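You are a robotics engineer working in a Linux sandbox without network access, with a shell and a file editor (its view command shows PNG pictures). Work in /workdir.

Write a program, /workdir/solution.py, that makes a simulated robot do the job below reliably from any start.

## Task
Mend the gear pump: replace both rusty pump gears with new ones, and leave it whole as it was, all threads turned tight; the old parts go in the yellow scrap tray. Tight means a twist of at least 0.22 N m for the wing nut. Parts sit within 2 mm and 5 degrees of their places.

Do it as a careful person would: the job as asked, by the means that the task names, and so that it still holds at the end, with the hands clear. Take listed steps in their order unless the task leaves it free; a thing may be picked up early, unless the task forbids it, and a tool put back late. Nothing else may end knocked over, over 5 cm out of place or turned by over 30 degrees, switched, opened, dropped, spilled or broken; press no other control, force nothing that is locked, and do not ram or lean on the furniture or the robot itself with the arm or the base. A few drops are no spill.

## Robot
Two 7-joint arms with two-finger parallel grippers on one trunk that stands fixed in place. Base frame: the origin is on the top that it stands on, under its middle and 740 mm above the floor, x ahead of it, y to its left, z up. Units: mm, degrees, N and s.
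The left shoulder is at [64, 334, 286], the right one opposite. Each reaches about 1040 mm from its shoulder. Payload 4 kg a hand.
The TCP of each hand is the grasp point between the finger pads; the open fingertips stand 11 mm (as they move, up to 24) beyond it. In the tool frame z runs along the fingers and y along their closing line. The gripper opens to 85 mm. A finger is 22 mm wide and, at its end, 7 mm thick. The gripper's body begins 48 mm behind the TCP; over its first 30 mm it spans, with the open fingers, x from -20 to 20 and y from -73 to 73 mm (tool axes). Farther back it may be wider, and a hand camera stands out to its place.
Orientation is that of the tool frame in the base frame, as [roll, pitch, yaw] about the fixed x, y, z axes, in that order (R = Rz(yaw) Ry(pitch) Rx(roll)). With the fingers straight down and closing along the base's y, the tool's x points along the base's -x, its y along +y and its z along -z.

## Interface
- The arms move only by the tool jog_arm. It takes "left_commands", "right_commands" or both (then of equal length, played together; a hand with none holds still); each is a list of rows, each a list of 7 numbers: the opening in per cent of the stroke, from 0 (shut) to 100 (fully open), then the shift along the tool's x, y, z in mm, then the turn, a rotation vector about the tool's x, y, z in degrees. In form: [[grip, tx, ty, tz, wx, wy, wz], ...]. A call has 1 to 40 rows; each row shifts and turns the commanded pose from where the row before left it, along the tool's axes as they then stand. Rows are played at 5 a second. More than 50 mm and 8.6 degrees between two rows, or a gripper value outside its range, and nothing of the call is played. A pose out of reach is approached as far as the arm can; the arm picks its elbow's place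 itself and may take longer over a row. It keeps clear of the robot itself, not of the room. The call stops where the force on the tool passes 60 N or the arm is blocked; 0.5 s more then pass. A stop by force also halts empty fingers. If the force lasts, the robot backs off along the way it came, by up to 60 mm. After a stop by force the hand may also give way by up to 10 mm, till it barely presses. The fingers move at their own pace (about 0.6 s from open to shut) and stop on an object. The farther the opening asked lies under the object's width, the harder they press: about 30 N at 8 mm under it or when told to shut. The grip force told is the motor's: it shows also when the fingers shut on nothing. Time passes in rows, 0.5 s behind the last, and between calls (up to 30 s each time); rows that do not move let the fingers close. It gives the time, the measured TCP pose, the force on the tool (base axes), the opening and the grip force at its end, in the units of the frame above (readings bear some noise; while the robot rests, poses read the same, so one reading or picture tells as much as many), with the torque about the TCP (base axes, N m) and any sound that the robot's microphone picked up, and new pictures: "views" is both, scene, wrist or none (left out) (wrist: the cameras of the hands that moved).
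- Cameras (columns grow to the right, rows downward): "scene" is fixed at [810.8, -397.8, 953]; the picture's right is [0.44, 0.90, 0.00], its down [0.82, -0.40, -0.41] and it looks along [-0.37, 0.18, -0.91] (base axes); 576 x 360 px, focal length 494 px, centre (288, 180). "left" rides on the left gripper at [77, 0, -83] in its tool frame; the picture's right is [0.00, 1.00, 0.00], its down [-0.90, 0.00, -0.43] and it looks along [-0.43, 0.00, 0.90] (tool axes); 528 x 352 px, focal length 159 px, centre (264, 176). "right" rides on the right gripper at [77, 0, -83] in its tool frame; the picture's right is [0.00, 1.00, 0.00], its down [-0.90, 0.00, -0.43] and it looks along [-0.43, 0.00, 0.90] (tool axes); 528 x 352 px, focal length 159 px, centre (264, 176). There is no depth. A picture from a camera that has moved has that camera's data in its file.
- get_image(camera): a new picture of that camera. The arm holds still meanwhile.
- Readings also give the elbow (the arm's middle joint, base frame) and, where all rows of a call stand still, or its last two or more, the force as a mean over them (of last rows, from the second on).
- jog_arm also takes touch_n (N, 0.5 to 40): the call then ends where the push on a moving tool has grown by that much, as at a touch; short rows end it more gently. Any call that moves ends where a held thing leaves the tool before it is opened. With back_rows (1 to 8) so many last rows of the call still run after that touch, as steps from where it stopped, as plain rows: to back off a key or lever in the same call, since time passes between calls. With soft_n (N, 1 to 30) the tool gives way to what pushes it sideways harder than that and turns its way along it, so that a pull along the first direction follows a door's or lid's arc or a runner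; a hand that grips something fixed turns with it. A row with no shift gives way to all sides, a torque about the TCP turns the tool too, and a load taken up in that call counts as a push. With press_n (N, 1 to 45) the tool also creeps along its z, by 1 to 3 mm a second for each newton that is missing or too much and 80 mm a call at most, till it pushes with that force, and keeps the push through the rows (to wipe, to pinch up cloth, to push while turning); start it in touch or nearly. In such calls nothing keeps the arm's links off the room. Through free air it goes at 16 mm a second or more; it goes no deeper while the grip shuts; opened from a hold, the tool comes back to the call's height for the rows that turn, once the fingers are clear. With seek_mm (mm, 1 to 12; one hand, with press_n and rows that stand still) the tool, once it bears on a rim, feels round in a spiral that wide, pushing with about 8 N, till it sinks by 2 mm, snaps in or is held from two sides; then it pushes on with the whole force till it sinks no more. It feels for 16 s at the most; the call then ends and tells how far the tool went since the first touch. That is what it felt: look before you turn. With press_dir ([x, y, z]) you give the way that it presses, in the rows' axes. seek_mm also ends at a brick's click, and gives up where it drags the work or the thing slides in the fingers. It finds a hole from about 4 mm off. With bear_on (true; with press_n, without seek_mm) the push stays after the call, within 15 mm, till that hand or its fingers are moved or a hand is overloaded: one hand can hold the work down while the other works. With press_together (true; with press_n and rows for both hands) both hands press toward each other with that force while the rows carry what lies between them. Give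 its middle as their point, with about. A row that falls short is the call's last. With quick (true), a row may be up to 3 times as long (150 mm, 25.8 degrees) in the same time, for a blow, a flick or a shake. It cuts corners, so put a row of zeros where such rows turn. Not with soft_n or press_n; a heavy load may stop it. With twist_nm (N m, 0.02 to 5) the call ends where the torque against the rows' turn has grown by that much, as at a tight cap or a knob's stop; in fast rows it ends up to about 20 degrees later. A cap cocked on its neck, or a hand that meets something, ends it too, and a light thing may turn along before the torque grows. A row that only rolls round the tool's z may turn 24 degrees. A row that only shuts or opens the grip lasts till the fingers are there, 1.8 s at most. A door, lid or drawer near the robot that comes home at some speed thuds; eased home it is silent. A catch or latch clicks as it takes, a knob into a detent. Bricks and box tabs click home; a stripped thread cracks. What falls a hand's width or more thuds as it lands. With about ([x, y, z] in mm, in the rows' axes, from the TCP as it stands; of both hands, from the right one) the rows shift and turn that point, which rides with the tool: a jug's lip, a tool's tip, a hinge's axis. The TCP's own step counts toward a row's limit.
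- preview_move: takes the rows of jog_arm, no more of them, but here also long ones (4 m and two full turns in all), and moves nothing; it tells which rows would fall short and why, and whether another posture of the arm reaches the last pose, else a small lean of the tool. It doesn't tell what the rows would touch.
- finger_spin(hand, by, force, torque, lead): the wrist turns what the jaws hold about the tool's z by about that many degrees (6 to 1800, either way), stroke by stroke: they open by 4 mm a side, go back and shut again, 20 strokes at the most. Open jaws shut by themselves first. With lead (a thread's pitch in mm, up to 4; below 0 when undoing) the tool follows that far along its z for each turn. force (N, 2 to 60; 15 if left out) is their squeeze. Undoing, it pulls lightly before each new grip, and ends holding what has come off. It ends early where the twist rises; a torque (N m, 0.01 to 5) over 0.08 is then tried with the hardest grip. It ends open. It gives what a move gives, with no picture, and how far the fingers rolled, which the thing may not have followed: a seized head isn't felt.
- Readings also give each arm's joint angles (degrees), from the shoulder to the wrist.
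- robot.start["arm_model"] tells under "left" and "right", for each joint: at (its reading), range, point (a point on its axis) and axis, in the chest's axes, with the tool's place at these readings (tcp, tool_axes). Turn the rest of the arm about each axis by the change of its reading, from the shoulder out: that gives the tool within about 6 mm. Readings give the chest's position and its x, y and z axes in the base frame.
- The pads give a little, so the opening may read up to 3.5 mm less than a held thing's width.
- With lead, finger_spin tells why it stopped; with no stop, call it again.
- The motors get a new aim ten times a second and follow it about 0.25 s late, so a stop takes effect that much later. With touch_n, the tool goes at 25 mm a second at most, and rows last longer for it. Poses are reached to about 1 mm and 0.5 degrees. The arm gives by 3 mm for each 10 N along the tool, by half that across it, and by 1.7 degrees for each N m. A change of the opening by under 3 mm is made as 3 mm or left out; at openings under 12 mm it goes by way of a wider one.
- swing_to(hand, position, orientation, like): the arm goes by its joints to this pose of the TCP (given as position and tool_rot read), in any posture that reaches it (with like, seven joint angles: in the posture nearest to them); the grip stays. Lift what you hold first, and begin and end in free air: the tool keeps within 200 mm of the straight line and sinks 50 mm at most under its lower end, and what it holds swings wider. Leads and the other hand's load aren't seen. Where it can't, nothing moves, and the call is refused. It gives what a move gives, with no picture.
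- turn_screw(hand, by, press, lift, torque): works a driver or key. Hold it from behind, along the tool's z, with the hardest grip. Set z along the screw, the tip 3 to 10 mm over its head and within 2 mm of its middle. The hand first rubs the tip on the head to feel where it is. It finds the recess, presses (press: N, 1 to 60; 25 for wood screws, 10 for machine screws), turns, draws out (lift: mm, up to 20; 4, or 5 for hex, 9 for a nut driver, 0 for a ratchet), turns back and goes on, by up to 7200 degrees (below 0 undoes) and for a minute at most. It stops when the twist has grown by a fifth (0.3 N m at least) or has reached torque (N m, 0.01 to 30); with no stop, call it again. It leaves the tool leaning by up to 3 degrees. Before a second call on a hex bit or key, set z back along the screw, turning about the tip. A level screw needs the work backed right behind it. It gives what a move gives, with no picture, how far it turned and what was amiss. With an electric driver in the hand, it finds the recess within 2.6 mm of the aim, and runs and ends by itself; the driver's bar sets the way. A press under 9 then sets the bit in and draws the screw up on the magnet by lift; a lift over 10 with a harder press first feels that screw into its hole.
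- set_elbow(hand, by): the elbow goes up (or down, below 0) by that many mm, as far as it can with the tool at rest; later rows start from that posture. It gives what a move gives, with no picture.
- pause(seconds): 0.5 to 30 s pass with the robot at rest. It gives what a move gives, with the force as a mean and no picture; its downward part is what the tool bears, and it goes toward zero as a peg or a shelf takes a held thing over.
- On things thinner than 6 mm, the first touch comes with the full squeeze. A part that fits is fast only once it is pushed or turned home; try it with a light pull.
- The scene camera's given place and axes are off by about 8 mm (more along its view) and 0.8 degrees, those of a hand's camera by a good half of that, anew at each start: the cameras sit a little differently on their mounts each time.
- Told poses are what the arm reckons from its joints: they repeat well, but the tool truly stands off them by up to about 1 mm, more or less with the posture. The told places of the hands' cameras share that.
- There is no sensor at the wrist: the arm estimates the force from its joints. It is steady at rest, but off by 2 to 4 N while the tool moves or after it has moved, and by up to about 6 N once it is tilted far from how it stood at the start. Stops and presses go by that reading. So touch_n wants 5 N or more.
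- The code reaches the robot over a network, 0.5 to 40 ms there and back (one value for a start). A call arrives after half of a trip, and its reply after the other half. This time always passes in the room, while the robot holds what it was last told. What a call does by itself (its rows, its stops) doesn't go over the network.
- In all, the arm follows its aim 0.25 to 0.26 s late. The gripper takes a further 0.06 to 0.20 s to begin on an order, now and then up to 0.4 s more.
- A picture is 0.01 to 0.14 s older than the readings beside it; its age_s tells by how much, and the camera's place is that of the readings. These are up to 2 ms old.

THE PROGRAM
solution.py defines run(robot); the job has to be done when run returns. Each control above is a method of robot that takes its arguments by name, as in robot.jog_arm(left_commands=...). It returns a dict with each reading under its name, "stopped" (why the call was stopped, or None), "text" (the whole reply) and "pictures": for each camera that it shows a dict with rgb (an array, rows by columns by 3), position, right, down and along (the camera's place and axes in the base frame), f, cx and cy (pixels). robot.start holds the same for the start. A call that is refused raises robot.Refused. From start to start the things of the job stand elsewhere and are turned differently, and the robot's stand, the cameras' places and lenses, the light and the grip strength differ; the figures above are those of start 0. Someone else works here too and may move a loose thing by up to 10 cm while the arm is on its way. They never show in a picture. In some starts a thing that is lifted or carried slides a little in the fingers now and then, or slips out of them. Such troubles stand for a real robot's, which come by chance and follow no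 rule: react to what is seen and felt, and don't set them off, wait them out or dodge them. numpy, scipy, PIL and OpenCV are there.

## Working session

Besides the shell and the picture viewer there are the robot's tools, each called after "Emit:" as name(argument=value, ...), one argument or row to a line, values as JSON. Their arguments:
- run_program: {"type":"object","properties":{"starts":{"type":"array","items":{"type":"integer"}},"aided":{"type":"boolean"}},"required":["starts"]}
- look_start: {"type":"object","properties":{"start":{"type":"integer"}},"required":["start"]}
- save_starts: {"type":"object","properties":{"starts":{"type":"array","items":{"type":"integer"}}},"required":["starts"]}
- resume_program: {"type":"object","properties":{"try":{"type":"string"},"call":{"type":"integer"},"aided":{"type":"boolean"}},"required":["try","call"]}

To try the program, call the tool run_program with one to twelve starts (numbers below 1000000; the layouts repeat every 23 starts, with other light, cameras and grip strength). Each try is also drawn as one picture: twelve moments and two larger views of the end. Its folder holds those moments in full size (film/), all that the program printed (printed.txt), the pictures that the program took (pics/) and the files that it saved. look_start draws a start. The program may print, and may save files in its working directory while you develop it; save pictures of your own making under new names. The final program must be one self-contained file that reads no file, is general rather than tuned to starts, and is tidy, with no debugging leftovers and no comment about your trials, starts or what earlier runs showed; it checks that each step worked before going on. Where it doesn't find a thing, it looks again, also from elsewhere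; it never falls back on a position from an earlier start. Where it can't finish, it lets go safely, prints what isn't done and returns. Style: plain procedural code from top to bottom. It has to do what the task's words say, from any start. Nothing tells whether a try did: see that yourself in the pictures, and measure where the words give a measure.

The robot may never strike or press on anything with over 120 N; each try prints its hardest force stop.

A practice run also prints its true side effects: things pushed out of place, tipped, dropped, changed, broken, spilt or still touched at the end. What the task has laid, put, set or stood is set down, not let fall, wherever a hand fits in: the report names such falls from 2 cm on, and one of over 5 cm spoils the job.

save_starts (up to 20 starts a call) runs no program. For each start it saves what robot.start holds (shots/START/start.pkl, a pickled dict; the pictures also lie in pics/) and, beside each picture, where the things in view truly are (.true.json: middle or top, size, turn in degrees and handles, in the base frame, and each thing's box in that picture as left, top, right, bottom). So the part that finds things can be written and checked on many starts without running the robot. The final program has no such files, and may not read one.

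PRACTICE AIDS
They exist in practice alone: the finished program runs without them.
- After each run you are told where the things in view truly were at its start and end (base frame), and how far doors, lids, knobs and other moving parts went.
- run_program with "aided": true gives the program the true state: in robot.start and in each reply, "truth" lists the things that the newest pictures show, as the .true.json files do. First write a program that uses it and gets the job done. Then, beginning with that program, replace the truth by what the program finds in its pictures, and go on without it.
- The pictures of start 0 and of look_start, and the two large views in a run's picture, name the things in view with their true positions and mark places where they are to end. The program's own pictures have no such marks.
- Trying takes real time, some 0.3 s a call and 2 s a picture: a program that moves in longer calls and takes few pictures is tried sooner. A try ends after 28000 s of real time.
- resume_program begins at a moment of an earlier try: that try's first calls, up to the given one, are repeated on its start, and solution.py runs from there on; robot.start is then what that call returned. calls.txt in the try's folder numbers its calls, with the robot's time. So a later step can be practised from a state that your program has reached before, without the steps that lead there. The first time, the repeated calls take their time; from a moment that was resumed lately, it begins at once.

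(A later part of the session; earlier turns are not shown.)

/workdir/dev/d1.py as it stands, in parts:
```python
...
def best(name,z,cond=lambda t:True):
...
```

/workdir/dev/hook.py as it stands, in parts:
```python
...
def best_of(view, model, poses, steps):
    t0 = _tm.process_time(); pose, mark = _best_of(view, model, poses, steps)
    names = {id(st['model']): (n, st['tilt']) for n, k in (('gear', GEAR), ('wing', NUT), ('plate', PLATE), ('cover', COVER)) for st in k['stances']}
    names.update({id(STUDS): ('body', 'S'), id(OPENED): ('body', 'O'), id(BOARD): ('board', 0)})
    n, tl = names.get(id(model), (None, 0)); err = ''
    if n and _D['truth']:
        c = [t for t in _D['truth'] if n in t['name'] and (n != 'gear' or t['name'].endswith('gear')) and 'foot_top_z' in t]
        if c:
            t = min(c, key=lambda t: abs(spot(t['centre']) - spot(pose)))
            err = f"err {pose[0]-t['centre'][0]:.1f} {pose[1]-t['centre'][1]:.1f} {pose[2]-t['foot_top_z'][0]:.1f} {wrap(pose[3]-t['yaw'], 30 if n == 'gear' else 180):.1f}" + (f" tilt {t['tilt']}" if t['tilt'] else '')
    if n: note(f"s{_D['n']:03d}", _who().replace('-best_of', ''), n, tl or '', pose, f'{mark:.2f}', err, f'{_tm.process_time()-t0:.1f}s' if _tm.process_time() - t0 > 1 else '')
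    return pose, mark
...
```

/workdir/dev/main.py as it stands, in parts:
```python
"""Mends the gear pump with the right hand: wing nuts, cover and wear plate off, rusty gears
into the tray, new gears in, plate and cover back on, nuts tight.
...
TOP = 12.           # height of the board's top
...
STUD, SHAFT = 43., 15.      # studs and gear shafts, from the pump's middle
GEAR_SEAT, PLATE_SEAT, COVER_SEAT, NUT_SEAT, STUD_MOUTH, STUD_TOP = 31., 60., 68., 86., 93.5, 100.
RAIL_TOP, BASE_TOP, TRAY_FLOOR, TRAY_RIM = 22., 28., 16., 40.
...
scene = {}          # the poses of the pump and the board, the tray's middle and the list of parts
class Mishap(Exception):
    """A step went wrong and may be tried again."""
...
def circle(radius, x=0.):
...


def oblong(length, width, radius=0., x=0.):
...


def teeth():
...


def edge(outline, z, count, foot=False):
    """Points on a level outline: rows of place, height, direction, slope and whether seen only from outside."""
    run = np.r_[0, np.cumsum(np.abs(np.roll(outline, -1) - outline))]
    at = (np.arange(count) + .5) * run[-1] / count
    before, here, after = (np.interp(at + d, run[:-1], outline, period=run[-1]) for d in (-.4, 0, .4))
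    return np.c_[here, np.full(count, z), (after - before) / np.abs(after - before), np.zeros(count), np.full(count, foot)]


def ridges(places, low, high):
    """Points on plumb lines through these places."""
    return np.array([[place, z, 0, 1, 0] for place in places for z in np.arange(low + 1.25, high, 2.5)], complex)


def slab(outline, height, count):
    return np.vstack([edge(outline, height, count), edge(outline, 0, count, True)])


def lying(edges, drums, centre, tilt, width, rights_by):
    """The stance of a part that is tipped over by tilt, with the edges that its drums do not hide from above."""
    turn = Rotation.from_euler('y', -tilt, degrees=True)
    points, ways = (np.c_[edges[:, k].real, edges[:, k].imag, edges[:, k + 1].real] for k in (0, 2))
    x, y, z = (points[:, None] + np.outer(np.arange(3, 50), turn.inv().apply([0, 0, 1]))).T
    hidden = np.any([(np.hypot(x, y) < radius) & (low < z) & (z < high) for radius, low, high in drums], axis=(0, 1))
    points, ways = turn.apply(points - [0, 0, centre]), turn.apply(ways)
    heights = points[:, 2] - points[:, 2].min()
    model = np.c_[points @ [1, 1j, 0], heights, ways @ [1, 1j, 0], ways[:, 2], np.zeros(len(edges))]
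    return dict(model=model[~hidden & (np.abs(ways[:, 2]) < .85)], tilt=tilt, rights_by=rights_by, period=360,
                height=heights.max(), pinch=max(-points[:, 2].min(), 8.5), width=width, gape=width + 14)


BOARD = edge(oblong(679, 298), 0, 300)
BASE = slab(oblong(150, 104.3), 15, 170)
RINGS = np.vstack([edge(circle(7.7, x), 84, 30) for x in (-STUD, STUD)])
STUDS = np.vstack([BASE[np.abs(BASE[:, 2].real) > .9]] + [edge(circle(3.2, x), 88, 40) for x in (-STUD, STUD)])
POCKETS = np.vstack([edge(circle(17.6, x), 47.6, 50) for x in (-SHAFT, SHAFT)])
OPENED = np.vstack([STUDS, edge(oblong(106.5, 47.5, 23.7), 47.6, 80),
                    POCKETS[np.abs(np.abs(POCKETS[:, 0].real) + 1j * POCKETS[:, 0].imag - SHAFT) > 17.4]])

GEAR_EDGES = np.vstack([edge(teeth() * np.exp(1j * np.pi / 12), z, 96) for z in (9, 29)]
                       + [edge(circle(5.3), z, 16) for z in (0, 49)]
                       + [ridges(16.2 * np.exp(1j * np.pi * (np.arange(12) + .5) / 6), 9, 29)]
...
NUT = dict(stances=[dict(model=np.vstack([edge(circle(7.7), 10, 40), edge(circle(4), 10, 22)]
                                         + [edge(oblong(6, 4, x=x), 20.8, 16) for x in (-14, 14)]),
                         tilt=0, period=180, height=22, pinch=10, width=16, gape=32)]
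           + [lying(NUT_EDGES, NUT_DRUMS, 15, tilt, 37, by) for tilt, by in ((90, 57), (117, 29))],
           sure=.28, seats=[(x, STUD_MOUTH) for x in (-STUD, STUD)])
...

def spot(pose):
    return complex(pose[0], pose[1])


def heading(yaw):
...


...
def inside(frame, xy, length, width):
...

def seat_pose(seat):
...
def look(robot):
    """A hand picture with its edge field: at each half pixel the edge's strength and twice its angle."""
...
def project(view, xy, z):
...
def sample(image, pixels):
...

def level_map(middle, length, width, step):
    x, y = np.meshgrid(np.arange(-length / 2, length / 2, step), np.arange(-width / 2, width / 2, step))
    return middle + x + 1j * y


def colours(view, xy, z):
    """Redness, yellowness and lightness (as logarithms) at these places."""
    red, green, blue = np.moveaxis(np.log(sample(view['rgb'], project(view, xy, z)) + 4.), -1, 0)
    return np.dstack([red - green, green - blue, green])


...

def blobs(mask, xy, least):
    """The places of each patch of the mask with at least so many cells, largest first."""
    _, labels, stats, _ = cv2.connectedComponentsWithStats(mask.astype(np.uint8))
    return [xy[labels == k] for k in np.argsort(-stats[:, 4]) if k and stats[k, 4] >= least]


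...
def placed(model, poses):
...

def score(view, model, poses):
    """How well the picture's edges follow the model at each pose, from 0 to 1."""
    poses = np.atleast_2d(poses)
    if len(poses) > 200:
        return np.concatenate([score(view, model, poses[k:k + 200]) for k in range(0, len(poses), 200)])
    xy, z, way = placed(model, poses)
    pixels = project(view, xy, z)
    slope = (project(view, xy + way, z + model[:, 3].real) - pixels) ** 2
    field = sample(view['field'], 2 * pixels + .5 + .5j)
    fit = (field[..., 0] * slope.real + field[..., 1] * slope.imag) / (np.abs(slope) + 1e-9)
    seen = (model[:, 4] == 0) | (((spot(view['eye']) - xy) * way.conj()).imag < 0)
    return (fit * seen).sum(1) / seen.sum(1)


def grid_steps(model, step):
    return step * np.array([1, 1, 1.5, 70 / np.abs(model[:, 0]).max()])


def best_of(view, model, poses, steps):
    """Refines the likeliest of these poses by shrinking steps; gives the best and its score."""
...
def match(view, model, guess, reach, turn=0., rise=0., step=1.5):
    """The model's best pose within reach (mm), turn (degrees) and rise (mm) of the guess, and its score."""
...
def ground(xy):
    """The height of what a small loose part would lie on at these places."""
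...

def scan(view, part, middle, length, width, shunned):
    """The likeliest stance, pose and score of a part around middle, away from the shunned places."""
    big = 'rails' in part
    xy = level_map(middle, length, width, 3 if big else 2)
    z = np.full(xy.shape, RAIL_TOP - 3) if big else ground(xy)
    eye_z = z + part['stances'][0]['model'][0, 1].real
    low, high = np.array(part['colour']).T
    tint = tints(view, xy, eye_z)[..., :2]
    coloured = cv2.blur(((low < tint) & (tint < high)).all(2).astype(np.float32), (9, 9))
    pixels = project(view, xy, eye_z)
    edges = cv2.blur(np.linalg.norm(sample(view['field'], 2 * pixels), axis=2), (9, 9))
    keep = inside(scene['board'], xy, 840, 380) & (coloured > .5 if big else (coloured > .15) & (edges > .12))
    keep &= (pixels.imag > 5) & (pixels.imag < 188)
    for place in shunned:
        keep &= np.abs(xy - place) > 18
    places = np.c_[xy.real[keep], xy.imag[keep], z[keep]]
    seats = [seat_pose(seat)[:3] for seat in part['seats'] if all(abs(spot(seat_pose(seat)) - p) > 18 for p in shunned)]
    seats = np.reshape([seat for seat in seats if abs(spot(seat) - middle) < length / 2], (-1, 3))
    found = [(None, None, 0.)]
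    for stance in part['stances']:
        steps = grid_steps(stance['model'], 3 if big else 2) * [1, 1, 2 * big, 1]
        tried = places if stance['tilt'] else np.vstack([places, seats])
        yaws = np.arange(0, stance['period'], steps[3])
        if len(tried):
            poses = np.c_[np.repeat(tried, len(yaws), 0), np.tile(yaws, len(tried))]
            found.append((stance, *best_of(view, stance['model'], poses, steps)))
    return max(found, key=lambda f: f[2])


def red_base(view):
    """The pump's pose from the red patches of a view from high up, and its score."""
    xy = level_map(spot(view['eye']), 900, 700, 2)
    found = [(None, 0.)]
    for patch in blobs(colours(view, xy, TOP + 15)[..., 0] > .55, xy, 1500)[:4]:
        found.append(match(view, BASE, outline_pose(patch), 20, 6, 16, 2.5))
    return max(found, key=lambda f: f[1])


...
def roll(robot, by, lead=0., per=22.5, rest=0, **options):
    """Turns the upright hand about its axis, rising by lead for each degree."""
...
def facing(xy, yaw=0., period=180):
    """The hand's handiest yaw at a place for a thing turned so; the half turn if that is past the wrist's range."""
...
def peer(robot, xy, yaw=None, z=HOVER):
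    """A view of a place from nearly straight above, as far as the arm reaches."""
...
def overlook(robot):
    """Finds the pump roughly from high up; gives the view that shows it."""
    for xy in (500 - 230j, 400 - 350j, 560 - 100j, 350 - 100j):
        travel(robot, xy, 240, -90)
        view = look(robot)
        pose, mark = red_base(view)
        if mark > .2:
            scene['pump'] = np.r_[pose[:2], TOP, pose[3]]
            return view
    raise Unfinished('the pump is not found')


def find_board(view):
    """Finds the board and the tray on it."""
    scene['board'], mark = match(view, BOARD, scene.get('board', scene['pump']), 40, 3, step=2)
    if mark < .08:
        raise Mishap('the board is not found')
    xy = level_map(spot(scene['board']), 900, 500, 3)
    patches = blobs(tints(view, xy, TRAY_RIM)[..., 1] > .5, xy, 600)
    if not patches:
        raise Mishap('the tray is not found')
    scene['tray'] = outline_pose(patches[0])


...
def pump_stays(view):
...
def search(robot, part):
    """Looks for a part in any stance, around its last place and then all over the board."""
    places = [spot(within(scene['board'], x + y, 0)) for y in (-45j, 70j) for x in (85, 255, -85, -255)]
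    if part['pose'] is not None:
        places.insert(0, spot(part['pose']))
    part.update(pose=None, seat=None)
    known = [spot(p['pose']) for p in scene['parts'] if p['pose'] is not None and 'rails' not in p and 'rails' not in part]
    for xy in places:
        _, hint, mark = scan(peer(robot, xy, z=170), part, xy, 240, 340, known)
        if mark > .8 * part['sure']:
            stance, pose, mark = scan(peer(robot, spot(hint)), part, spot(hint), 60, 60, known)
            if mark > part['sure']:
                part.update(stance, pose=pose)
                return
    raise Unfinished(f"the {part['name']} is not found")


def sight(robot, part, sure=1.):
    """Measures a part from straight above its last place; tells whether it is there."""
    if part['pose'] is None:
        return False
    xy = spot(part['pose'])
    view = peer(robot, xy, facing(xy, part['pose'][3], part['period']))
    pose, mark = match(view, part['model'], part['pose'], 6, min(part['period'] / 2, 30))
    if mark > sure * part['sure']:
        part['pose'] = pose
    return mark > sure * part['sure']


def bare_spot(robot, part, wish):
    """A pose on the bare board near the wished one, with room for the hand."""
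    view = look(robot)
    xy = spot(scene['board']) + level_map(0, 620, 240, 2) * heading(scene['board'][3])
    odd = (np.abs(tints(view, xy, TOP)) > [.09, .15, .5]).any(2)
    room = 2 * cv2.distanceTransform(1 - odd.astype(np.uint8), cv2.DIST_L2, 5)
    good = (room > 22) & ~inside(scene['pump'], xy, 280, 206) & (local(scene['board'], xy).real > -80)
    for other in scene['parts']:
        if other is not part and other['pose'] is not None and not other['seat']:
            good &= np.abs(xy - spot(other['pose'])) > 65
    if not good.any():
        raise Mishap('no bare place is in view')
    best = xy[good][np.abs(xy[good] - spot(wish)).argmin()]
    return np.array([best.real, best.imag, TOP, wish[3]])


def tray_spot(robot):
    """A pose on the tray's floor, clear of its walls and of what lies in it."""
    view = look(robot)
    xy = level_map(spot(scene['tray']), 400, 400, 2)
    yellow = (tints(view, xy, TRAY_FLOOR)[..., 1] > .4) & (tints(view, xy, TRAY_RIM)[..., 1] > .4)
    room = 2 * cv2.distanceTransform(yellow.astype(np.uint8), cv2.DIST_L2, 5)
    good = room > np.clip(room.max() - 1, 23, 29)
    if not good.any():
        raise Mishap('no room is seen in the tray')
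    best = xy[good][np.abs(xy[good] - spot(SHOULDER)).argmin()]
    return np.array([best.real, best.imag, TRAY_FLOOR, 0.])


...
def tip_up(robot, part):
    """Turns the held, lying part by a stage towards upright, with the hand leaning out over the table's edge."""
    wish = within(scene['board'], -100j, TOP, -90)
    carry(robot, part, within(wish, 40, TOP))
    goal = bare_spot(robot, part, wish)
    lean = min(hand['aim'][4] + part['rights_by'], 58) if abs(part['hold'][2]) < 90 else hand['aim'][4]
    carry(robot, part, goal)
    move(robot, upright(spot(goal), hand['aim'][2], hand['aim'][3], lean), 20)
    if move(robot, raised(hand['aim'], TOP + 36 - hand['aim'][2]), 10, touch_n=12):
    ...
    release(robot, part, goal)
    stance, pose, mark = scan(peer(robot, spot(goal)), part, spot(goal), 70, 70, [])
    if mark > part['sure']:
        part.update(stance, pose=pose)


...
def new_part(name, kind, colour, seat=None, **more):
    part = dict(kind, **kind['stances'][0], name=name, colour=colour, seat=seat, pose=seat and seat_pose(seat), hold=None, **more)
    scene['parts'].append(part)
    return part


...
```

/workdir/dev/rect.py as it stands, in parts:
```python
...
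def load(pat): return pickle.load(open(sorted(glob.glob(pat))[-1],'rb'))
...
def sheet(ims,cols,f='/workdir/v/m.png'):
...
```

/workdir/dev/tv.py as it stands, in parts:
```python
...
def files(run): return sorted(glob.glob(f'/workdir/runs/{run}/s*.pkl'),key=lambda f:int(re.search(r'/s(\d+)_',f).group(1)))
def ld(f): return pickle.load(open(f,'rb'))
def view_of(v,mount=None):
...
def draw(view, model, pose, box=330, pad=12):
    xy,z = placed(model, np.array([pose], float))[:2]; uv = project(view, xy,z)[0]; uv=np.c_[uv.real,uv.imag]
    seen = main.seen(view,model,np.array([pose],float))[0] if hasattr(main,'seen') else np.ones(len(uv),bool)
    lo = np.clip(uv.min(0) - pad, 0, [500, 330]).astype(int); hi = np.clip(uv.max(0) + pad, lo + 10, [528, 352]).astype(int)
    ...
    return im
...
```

View /workdir/v/m.png

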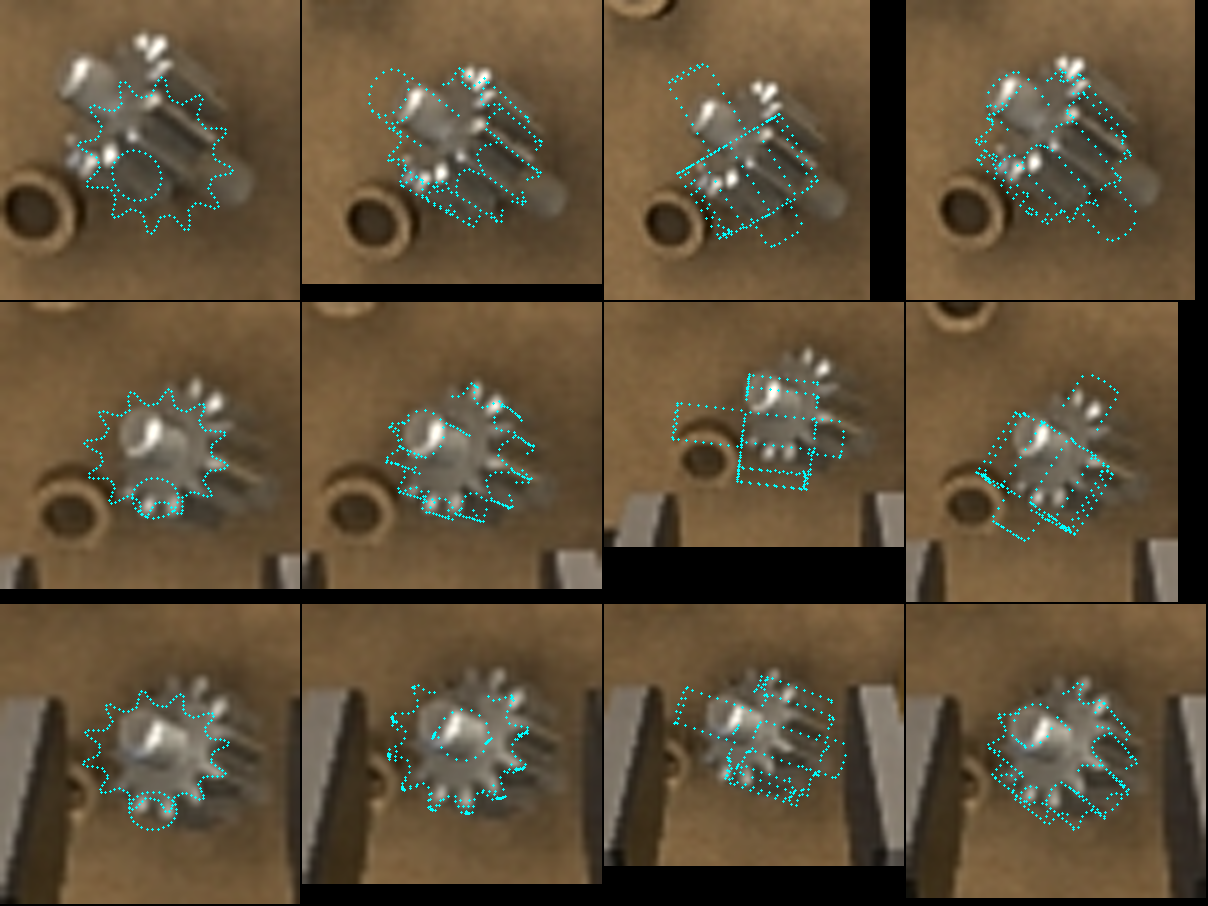

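```bash
cd /workdir; python - <<'E'
import glob,os,pickle
fs=sorted(glob.glob('runs/018_start4/s0*.pkl')); t0=os.path.getmtime(fs[0]); pt=0;pr=0; out=[]
for f in fs:
    t=os.path.getmtime(f)-t0; s=pickle.load(open(f,'rb'))['r']['t']; out.append(f"{f.split('/')[-1][1:4]}:{t-pr:.0f}/{s-pt:.0f}"); pr,pt=t,s
print(' '.join(out))
fs=sorted(glob.glob('runs/016_start8/s0*.pkl')); t0=os.path.getmtime(fs[0]); print(os.path.getmtime(fs[-1])-t0)
E
uptime; nproc; ps aux --sort=-%cpu | head -5 | cut -c1-150
```

```text
001:0/21 002:4/4 003:1/1 004:3/3 005:3/3 006:1/1 007:3/3 008:7/6 009:2/2 010:1/1 011:2/2 012:2/2 013:3/3 014:5/6 015:2/2 016:4/4 017:19/12 018:20/13 019:1/1 020:1/1 021:360/130 022:20/13 023:1/1 024:1/2 025:411/131 026:23/14 027:2/1 028:3/3 029:43/27 030:5/6 031:4/4 032:35/26 033:5/5 034:5/3 035:16/10 036:17/13 037:2/2 038:3/3 039:15/10 040:20/14 041:2/2 042:3/3 043:5/5 044:16/11 045:21/14 046:1/1 047:2/1 048:4/4 049:11/10 050:22/14 051:1/1 052:5/6 053:5/5 054:17/11 055:31/18 056:1/1 057:5/6 058:4/4 059:21/12 060:24/17 061:1/1 062:2/2 063:5/5 064:16/10 065:16/9 066:2/1 067:5/6 068:490/155 069:1/1 070:2/2 071:5/6 072:14/10 073:17/10 074:2/1 075:5/6 076:501/157
726.2478156089783
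 21:50:07 up 11:00,  0 users,  load average: 0.00, 0.00, 0.00
2
USER       PID %CPU %MEM    VSZ   RSS TTY      STAT START   TIME COMMAND
root      2819  0.2  0.0      0     0 ?        I    20:59   0:08 [kdamond.0]
root         1  0.1  0.3  64680 12800 ?        S<Ll 10:49   1:08 /process_api --firecracker-init --addr 0.0.0.0:2024 --max-ws-buffer-size 32768 --bloc
root      3075  0.0  0.0      0     0 ?        I    21:24   0:00 [kworker/1:1-cgroup_pidlist_destroy]
```

```bash
cd /workdir; awk '{printf "%s:%.1f ", $1, $2-p; p=$2}' runs/018_start4/calls.txt | cut -c1-2600; echo; sed -n 440,470p runs/018_start4/calls.txt | awk '{printf "%s:%.1f ", $1, $2-p; p=$2}'
```

```text
1:2.1 2:15.9 3:3.1 4:0.0 5:3.5 6:0.0 7:1.3 8:0.0 9:3.2 10:0.0 11:3.2 12:0.0 13:1.1 14:0.0 15:3.2 16:0.0 17:5.5 18:0.1 19:1.6 20:0.0 21:1.2 22:0.0 23:1.8 24:0.0 25:1.6 26:0.1 27:2.5 28:0.1 29:5.4 30:0.0 31:2.2 32:0.0 33:1.0 34:2.8 35:0.0 36:0.9 37:0.9 38:1.0 39:0.9 40:1.1 41:1.7 42:1.5 43:4.0 44:0.0 45:1.0 46:4.0 47:2.8 48:0.9 49:1.7 50:1.3 51:1.0 52:0.0 53:1.2 54:0.0 55:0.8 56:0.0 57:1.5 58:0.9 59:0.9 60:1.0 61:0.7 62:0.7 63:1.3 64:1.6 65:0.9 66:2.8 67:0.7 68:1.1 69:2.7 70:1.9 71:2.7 72:0.7 73:1.1 74:2.6 75:1.6 76:2.6 77:0.8 78:1.1 79:2.6 80:1.6 81:2.6 82:0.7 83:1.3 84:2.7 85:2.0 86:2.8 87:0.7 88:1.1 89:2.6 90:2.0 91:2.7 92:0.7 93:1.3 94:2.7 95:1.9 96:2.7 97:0.7 98:1.3 99:2.7 100:1.9 101:2.7 102:0.7 103:1.4 104:2.6 105:2.0 106:2.8 107:0.7 108:1.1 109:2.8 110:1.6 111:2.8 112:0.7 113:1.3 114:2.6 115:1.6 116:2.8 117:0.7 118:1.3 119:3.7 120:1.1 121:2.8 122:0.8 123:1.1 124:0.9 125:0.9 126:1.4 127:0.7 128:0.9 129:1.3 130:0.8 131:0.9 132:1.3 133:0.7 134:0.9 135:1.4 136:1.3 137:1.3 138:0.0 139:1.0 140:4.0 141:2.6 142:1.2 143:1.7 144:1.7 145:0.9 146:0.0 147:1.4 148:0.0 149:1.5 150:0.0 151:1.4 152:1.0 153:0.9 154:0.9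 155:0.7 156:0.7 157:1.4 158:1.6 159:1.1 160:2.7 161:0.7 162:1.1 163:2.8 164:1.9 165:2.9 166:0.7 167:1.1 168:2.7 169:1.9 170:2.9 171:0.7 172:1.1 173:2.7 174:1.9 175:2.9 176:0.7 177:1.3 178:2.7 179:1.9 180:2.9 181:0.7 182:1.7 183:2.7 184:2.0 185:2.8 186:0.7 187:1.7 188:2.6 189:2.0 190:2.9 191:0.7 192:1.7 193:2.6 194:1.8 195:2.8 196:0.9 197:1.1 198:2.7 199:1.1 200:2.8 201:0.7 202:1.3 203:2.7 204:2.0 205:2.7 206:0.8 207:1.1 208:2.7 209:1.9 210:2.9 211:0.7 212:1.3 213:2.7 214:1.1 215:2.8 216:0.8 217:1.1 218:0.9 219:0.9 220:1.4 221:1.4 222:1.0 223:1.3 224:0.7 225:0.9 226:2.1 227:1.3 228:1.5 229:0.1 230:1.6 231:4.0 232:2.9 233:0.9 234:1.7 235:1.8 236:0.9 237:0.0 238:1.4 239:0.0 240:1.3 241:1.6 242:0.0 243:1.1 244:1.0 245:0.9 246:1.0 247:1.6 248:2.0 249:0.9 250:2.1 251:3.8 252:2.6 253:1.1 254:1.5 255:1.7 256:5.5 257:0.1 258:5.6 259:0.0 260:1.1 261:2.4 262:0.0 263:0.8 264:1.0 265:0.9 266:0.9 267:1.6 268:1.8 269:0.9 270:1.9 271:3.6 272:2.5 273:1.1 274:1.7 275:1.8 276:5.3 277:0.0 278:5.4 279:0.0 280:1.1 281:2.0 282:0.0 283:1.0 284:0.9 285:0.9 286:0.9 287:1.2 288:1.9 289:1.3 290:2.1 291:0.0 292:1.0 293:3.8 294:2.9 295:0.9 296:1.7 297:1.3 298:1.1 299:0.0 300:1.8 301:0.0 302:1.0 303:2.0 304:0.0 305:1.0 306:0.9 307:0.9 308:1.0 309:0.9 310:1.9 311:1.3 312:1.9 313:0.0 314:1.5 315:3.9 316:3.0 317:1.1 318:1.8 319:1.4 320:1.7 321:0.0 322:1.8 323:0.0 324:2.8 325:0.1 326:1.7 327:3.5 328:0.0 329:0.9 330:1.1 331:0.9 332:0.9 333:1.2 334:1.7 335:1.5 336:2.9 337:0.0 338:2.2 339

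440:668.4 441:0.1 442:0.8 443:0.9 444:0.9 445:0.7 446:1.9 447:0.9 448:1.7 449:0.7 450:0.1 451:1.3 452:0.0 453:5.7 454:0.0 455:1.2 456:0.9 457:0.9 458:0.9 459:0.8 460:0.7 461:1.3 462:0.7 463:3.3 464:1.5 465:3.4 466:0.7 467:2.1 468:2.6 469:1.3 470:0.8 
```

```bash
cd /workdir/dev; cat > p5.py <<'E'
from tv import *
ims=[]
for run,ks in (('018_start4',(2,4,6,48,63,71,28,47)),):
    A=files(run)
    for k in ks:
        v=ld(A[k-1]); w=view_of(v,np.array([2.62,-4.0,2.72,0.48,-0.88,0.16]))
        for t in v['truth']:
            if t['name']=='wing nut':
                p=np.array([*t['centre'][:2],t['foot_top_z'][0],t['yaw']]); side=abs(((spot(w['eye'])-spot(p))/heading(p[3])).imag); h=w['eye'][2]-p[2]
                px=project(w,np.array([spot(p)]),p[2]+10)[0]
                if side/h>.4 and 20<px.real<508 and 20<px.imag<230:
                    p=match(w,NUT['stances'][0]['model'],p,2,2,step=1)[0]
                    Y,Z=np.meshgrid(np.arange(-25,25,.1),np.arange(30,-8,-.1))
                    im=sample(w['rgb'],project(w,spot(p)+Y*heading(p[3]),p[2]+Z))[...,::-1].copy()
                    im[::50,::5]=(255,255,0); im[::5,::50]=(255,255,0)
                    cv2.putText(im,f'{k} {side:.0f}/{h:.0f}',(4,14),0,.5,(255,255,255)); ims.append(im)
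sheet(ims[:8],4)
E
python p5.py
```

```text
(no output)
```

View /workdir/v/m.png

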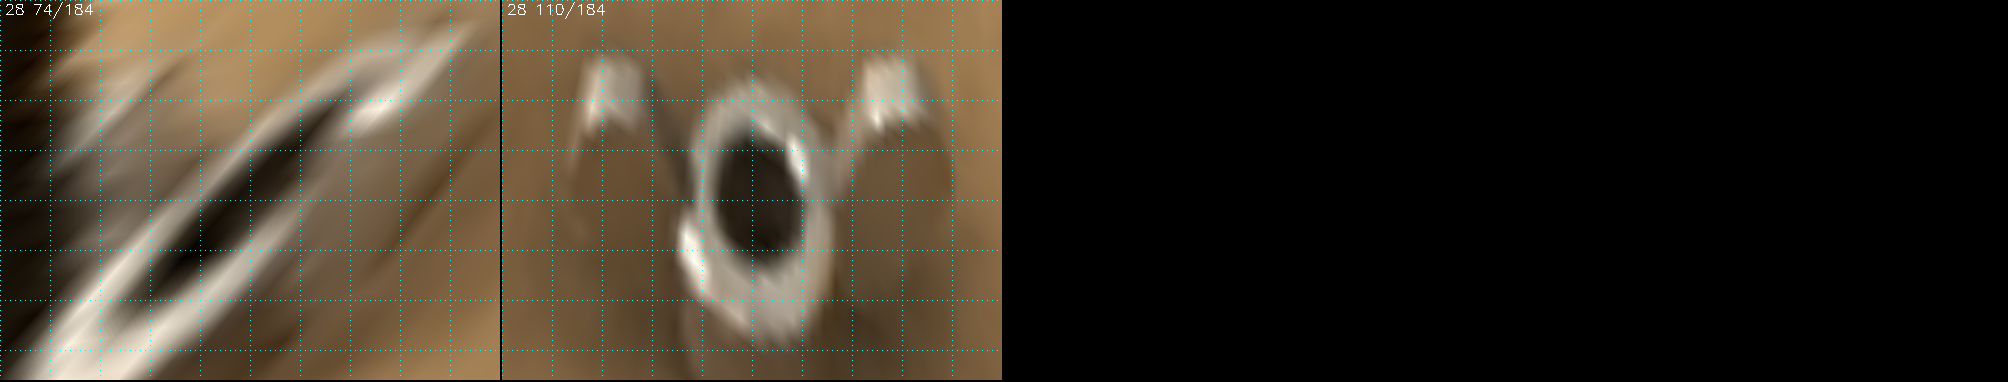

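```bash
cd /workdir/dev; python - <<'E'
s=open('main.py').read()
# shapes
a=s.index('def edge('); b=s.index('BOARD = ')
s=s[:a]+'''def edge(outline, z, count, foot=False):
    """Points on a level outline: rows of place, height, direction, and whether seen only from outside."""
    run = np.r_[0, np.cumsum(np.abs(np.roll(outline, -1) - outline))]
    at = (np.arange(count) + .5) * run[-1] / count
    before, here, after = (np.interp(at + d, run[:-1], outline, period=run[-1]) for d in (-.4, 0, .4))
    return np.c_[here, np.full(count, z), (after - before) / np.abs(after - before), np.full(count, foot)]


def slab(outline, height, count):
    return np.vstack([edge(outline, height, count), edge(outline, 0, count, True)])


def gear_solid(x, y, z):
    return (np.hypot(x, y) < np.where((z > 9) & (z < 29), 15.5, 6)) & (z > 0) & (z < 49)


def nut_solid(x, y, z):
    out = np.abs(y) - 7
    wings = (np.abs(x) < 2.2) & (out < 12) & (z < 22) & (z > 1 + .7 * out) & (z < 10 + 3 * out)
    return wings | (np.hypot(x, y) < 8) & (z > 0) & (z < 10)


def lying(solid, centre, tilt, **more):
    """The stance of a solid tipped over by tilt, with its centre over the origin and its top towards -x.

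    Its model is its silhouette from above: rows of place, height and weight, below zero just outside it.
    """
    axis = np.arange(-40., 41)
    cells = np.stack(np.meshgrid(axis, axis, axis, indexing='ij'), -1)
    body = Rotation.from_euler('y', tilt, degrees=True).apply(cells.reshape(-1, 3)) + [0, 0, centre]
    filled = solid(*body.T).reshape(cells.shape[:3])
    low, high = axis[filled.any((0, 1))][[0, -1]] + [-.5, .5]
    within_it = filled.any(2)
    around_it = cv2.distanceTransform(1 - within_it.astype(np.uint8), cv2.DIST_L2, 5) < 6
    weights = np.where(within_it, 1, -1. * around_it)[::2, ::2].ravel()
    places = (cells[::2, ::2, 0] @ [1, 1j, 0]).ravel()
    return dict(model=np.c_[places, np.full(len(places), -low), weights][weights != 0], tilt=tilt, period=360,
                height=high - low, pinch=max(-low, 8.5), sure=.5, **more)


'''+s[b:]
a=s.index('GEAR_EDGES = '); b=s.index('def spot(')
s=s[:a]+'''# A kind of part has its seats in the pump and its stances, the upright one first. Of each stance, model: its
# edges or silhouette; period: the turn that leaves it alike; pinch: the grip's height; width: the opening on it;
# gape: the opening to pass it; sure: the score that tells it is there; rights_by: the turn to the next stance.
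GEAR = dict(seats=[(x, GEAR_SEAT + z) for x in (-SHAFT, SHAFT) for z in (0, 9, 20)], stances=[
    dict(model=np.vstack([edge(teeth(), 29, 132), edge(circle(4.75), 49, 26)]),
         tilt=0, period=30, height=49, pinch=41, width=12, gape=28, sure=.24),
    *(lying(gear_solid, 19, tilt, rights_by=by, width=33, gape=47) for tilt, by in ((39, 39), (90, 51), (119, 29)))])
NUT = dict(seats=[(x, STUD_MOUTH) for x in (-STUD, STUD)], stances=[
    dict(model=np.vstack([edge(circle(7.7), 10, 40), edge(circle(4), 10, 22)]
                         + [edge(oblong(6, 4, x=x), 20.8, 16) for x in (-14, 14)]),
         tilt=0, period=180, height=22, pinch=10, width=16, gape=32, sure=.36),
    *(lying(nut_solid, 13, tilt, rights_by=by, width=37, gape=50) for tilt, by in ((90, 57), (117, 29)))])
PLATE = dict(seats=[(0, PLATE_SEAT)], rails=-165 - 10j, stances=[
    dict(model=np.vstack([slab(oblong(113.3, 55.4, 27.7), 6.7, 100)]
                         + [edge(circle(r, x), 6.7, 20) for r, x in ((4, -STUD), (6, -SHAFT), (6, SHAFT), (4, STUD))]),
         tilt=0, period=180, height=8, pinch=4.5, width=56, gape=75, sure=.25)])
COVER = dict(seats=[(0, COVER_SEAT)], rails=-165 + 74j, stances=[
    dict(model=np.vstack([slab(oblong(107.8, 49.5, 24.7), 16.8, 100)]
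                         + [edge(circle(4.2, x), 17, 20) for x in (-STUD, STUD)]),
         tilt=0, period=180, height=21, pinch=8, width=50, gape=70, sure=.25)])

# Ranges of redness, yellowness and lightness, measured from the colour of the bare board.
STEEL = (-1, -.05), (-1, -.12), (-1.6, 2)
RUST = (.06, .5), (-.45, .3), (-2.5, -.45)
BRONZE = (-.25, .3), (-.3, .7), (-1, 2)
RED = (.2, 2), (-1, .2), (-2, 1)


'''+s[b:]
a=s.index('def colours('); b=s.index('def blobs(')
s=s[:a]+'''def colours(rgb):
    """Redness, yellowness and lightness, as logarithms."""
    red, green, blue = np.moveaxis(np.log(rgb + np.float32(4)), -1, 0)
    return np.dstack([red - green, green - blue, green])


def tints(view):
    """The picture's colours, measured from that of the bare board in it."""
    picture = colours(view['rgb'])
    xy = spot(scene['board']) + level_map(0, 660, 280, 8) * heading(scene['board'][3])
    board = at_level(view, picture, xy, TOP).reshape(-1, 3)
    wood = (board[:, 0] > .1) & (board[:, 0] < .45) & (board[:, 1] > .2) & (board[:, 1] < .8) & (board[:, 2] > 4)
    if wood.sum() < 20:
        raise Mishap('the board is not in view')
    return picture - np.median(board[wood], axis=0)


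def masked(view, part):
    """The view with a mask of what has the part's colour."""
    low, high = np.array(part['colour']).T
    tint = cv2.GaussianBlur(tints(view), (0, 0), .6)
    return dict(view, mask=cv2.GaussianBlur(((low < tint) & (tint < high)).all(2).astype(np.float32), (0, 0), .8))


'''+s[b:]
s=s.replace('''def level_map(''','''def at_level(view, image, xy, z):
    """What an image of this view shows at these places."""
    return sample(image, project(view, xy, z))


def level_map(''')
a=s.index('def score('); b=s.index('def grid_steps(')
s=s[:a]+'''def score(view, model, poses):
    """How well the picture follows the model's edges, or its mask the silhouette, at each pose; 1 at best."""
    poses = np.atleast_2d(poses)
    if len(poses) > 200:
        return np.concatenate([score(view, model, poses[k:k + 200]) for k in range(0, len(poses), 200)])
    xy, z, way = placed(model, poses)
    pixels = project(view, xy, z)
    if model.shape[1] == 3:
        filled, inner = sample(view['mask'], pixels), model[:, 2].real > 0
        return filled[:, inner].mean(1) - filled[:, ~inner].mean(1)
    slope = (project(view, xy + way, z) - pixels) ** 2
    field = sample(view['field'], 2 * pixels + .5 + .5j)
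    fit = (field[..., 0] * slope.real + field[..., 1] * slope.imag) / (np.abs(slope) + 1e-9)
    seen = (model[:, 3] == 0) | (((spot(view['eye']) - xy) / way).imag < 0)
    return (fit * seen).sum(1) / seen.sum(1)


'''+s[b:]
a=s.index('def scan('); b=s.index('def red_base(')
s=s[:a]+'''def scan(view, part, middle, size, shunned):
    """The likeliest stance and pose of a part around middle, and its score as a share of the sure one."""
    view, big = masked(view, part), 'rails' in part
    xy = level_map(middle, size, 1.4 * size, 3 if big else 2)
    z = np.full(xy.shape, RAIL_TOP - 3) if big else ground(xy)
    pixels = project(view, xy, z + part['stances'][0]['model'][0, 1].real)
    coloured = cv2.blur(sample(view['mask'], pixels), (9, 9))
    busy = cv2.blur(np.linalg.norm(sample(view['field'], 2 * pixels), axis=2), (9, 9))
    keep = (coloured > .5) if big else (coloured > .15) & (busy > .1)
    keep &= inside(scene['board'], xy, 840, 380) & (pixels.imag > 5) & (pixels.imag < 188)
    seats = np.array([seat_pose(seat)[:3] for seat in part['seats']])
    places = np.vstack([np.c_[xy.real[keep], xy.imag[keep], z[keep]], seats])
    flat = places[:, 0] + 1j * places[:, 1]
    allowed = (np.abs(flat - middle) < size) & (np.abs(flat[:, None] - np.array(shunned)) > 18).all(1)
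    found = [(None, None, 0.)]
    for stance in part['stances']:
        tried = places[allowed]
        steps = grid_steps(stance['model'], 3 if big else 2) * [1, 1, 2 * big, 1]
        if stance['tilt']:
            tried, steps = tried[:-len(seats):3], 2.5 * steps
        yaws = np.arange(0, stance['period'], steps[3])
        if len(tried) and found[-1][2] < 1 + 9 * (len(found) > 2):
            poses = np.c_[np.repeat(tried, len(yaws), 0), np.tile(yaws, len(tried))]
            pose, mark = best_of(view, stance['model'], poses, steps)
            found.append((stance, pose, mark / stance['sure']))
        elif stance['tilt']:
            break
    return max(found, key=lambda f: f[2])


'''+s[b:]
s=s.replace("blobs(colours(view, xy, TOP + 15)[..., 0] > .55, xy, 1500)","blobs(at_level(view, colours(view['rgb']), xy, BASE_TOP)[..., 0] > .55, xy, 1500)")
s=s.replace("tints(view, xy, TRAY_RIM)[..., 1] > .5, xy, 600)","at_level(view, tints(view), xy, TRAY_RIM)[..., 1] > .5, xy, 600)")
s=s.replace("odd = (np.abs(tints(view, xy, TOP)) >","odd = (np.abs(at_level(view, tints(view), xy, TOP)) >")
s=s.replace("yellow = (tints(view, xy, TRAY_FLOOR)[..., 1] > .4) & (tints(view, xy, TRAY_RIM)[..., 1] > .4)","yellow = np.all([at_level(view, tints(view), xy, z)[..., 1] > .4 for z in (TRAY_FLOOR, TRAY_RIM)], axis=0)")
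s=s.replace('''        _, hint, mark = scan(peer(robot, xy, z=170), part, xy, 240, 340, known)
        if mark > .8 * part['sure']:
            stance, pose, mark = scan(peer(robot, spot(hint)), part, spot(hint), 60, 60, known)
            if mark > part['sure']:
''','''        _, hint, mark = scan(peer(robot, xy, z=170), part, xy, 240, known)
        if mark > .8:
            stance, pose, mark = scan(peer(robot, spot(hint)), part, spot(hint), 50, known)
            if mark > 1:
''')
s=s.replace('''scan(peer(robot, spot(goal)), part, spot(goal), 70, 70, [])
    if mark > part['sure']:''','''scan(peer(robot, spot(goal)), part, spot(goal), 60, [])
    if mark > 1:''')
s=s.replace("view = peer(robot, xy, facing(xy, part['pose'][3], part['period']))\n","view = masked(peer(robot, xy, facing(xy, part['pose'][3], part['period'])), part)\n")
s=s.replace("""    view = look(robot)
    if not (pump_stays(view) if""","""    view = masked(look(robot), part)
    if not (pump_stays(view) if""")
s=s.replace("part = dict(kind, **kind['stances'][0],","part = dict(kind, **kind['stances'][0],")
open('main.py','w').write(s)
t=open('tv.py').read()
t=t.replace("seen = main.seen(view,model,np.array([pose],float))[0] if hasattr(main,'seen') else np.ones(len(uv),bool)","seen = model[:,2].real<0 if model.shape[1]==3 else np.ones(len(uv),bool)")
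open('tv.py','w').write(t)
E
cat > p4.py <<'E'
from tv import *
A=[ld(f) for f in files('016_start8')]
ims=[]
part=dict(GEAR,colour=STEEL)
for k in (35,33):
    v=A[k]; w=view_of(v); scene['tray']=np.array([689,-140,12,0.]); scene['parts']=[]; w=masked(w,part)
    for st in GEAR['stances'][1:]:
        p,m=match(w,st['model'],np.array([654,-239,12,0.]),8,180,step=3)
        print(k,st['tilt'],len(st['model']),p,'%.2f'%m); ims.append(draw(w,st['model'],p,300))
    ims.append(draw(dict(w,rgb=np.dstack([w['mask']*255]*3).astype(np.uint8)),st['model'],p,300))
    t=time.time(); s,p,m=scan(w,part,spot(w['eye'])+15,240,[624-334j]); print('scan',s['tilt'],p,m,time.time()-t)
sheet(ims,4)
print([(s['tilt'],s['pinch'],s['height']) for s in GEAR['stances']+NUT['stances']])
E
python p4.py
```

```text
35 39 444 [ 652.29 -240.62   12.    -13.62] 0.73
35 90 461 [ 652.32 -240.65   12.   -127.1 ] 0.71
35 119 475 [ 651.72 -240.08   12.   -126.82] 0.75
scan 119 [ 651.87 -240.17   12.    233.44] 1.4912416 0.5597233772277832
33 39 444 [ 653.88 -241.79   12.     -7.78] 0.75
33 90 461 [ 653.76 -242.24   12.   -120.73] 0.60
33 119 475 [ 653.49 -241.55   12.     -3.82] 0.68
scan 39 [ 653.95 -241.8    12.     -7.73] 1.4928881 0.7486238479614258
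[(0, 41, 49), (39, np.float64(18.5), np.float64(45.0)), (90, np.float64(15.5), np.float64(31.0)), (119, np.float64(19.5), np.float64(38.0)), (0, 10, 22), (90, np.float64(8.5), np.float64(16.0)), (117, 8.5, np.float64(19.0))]
```

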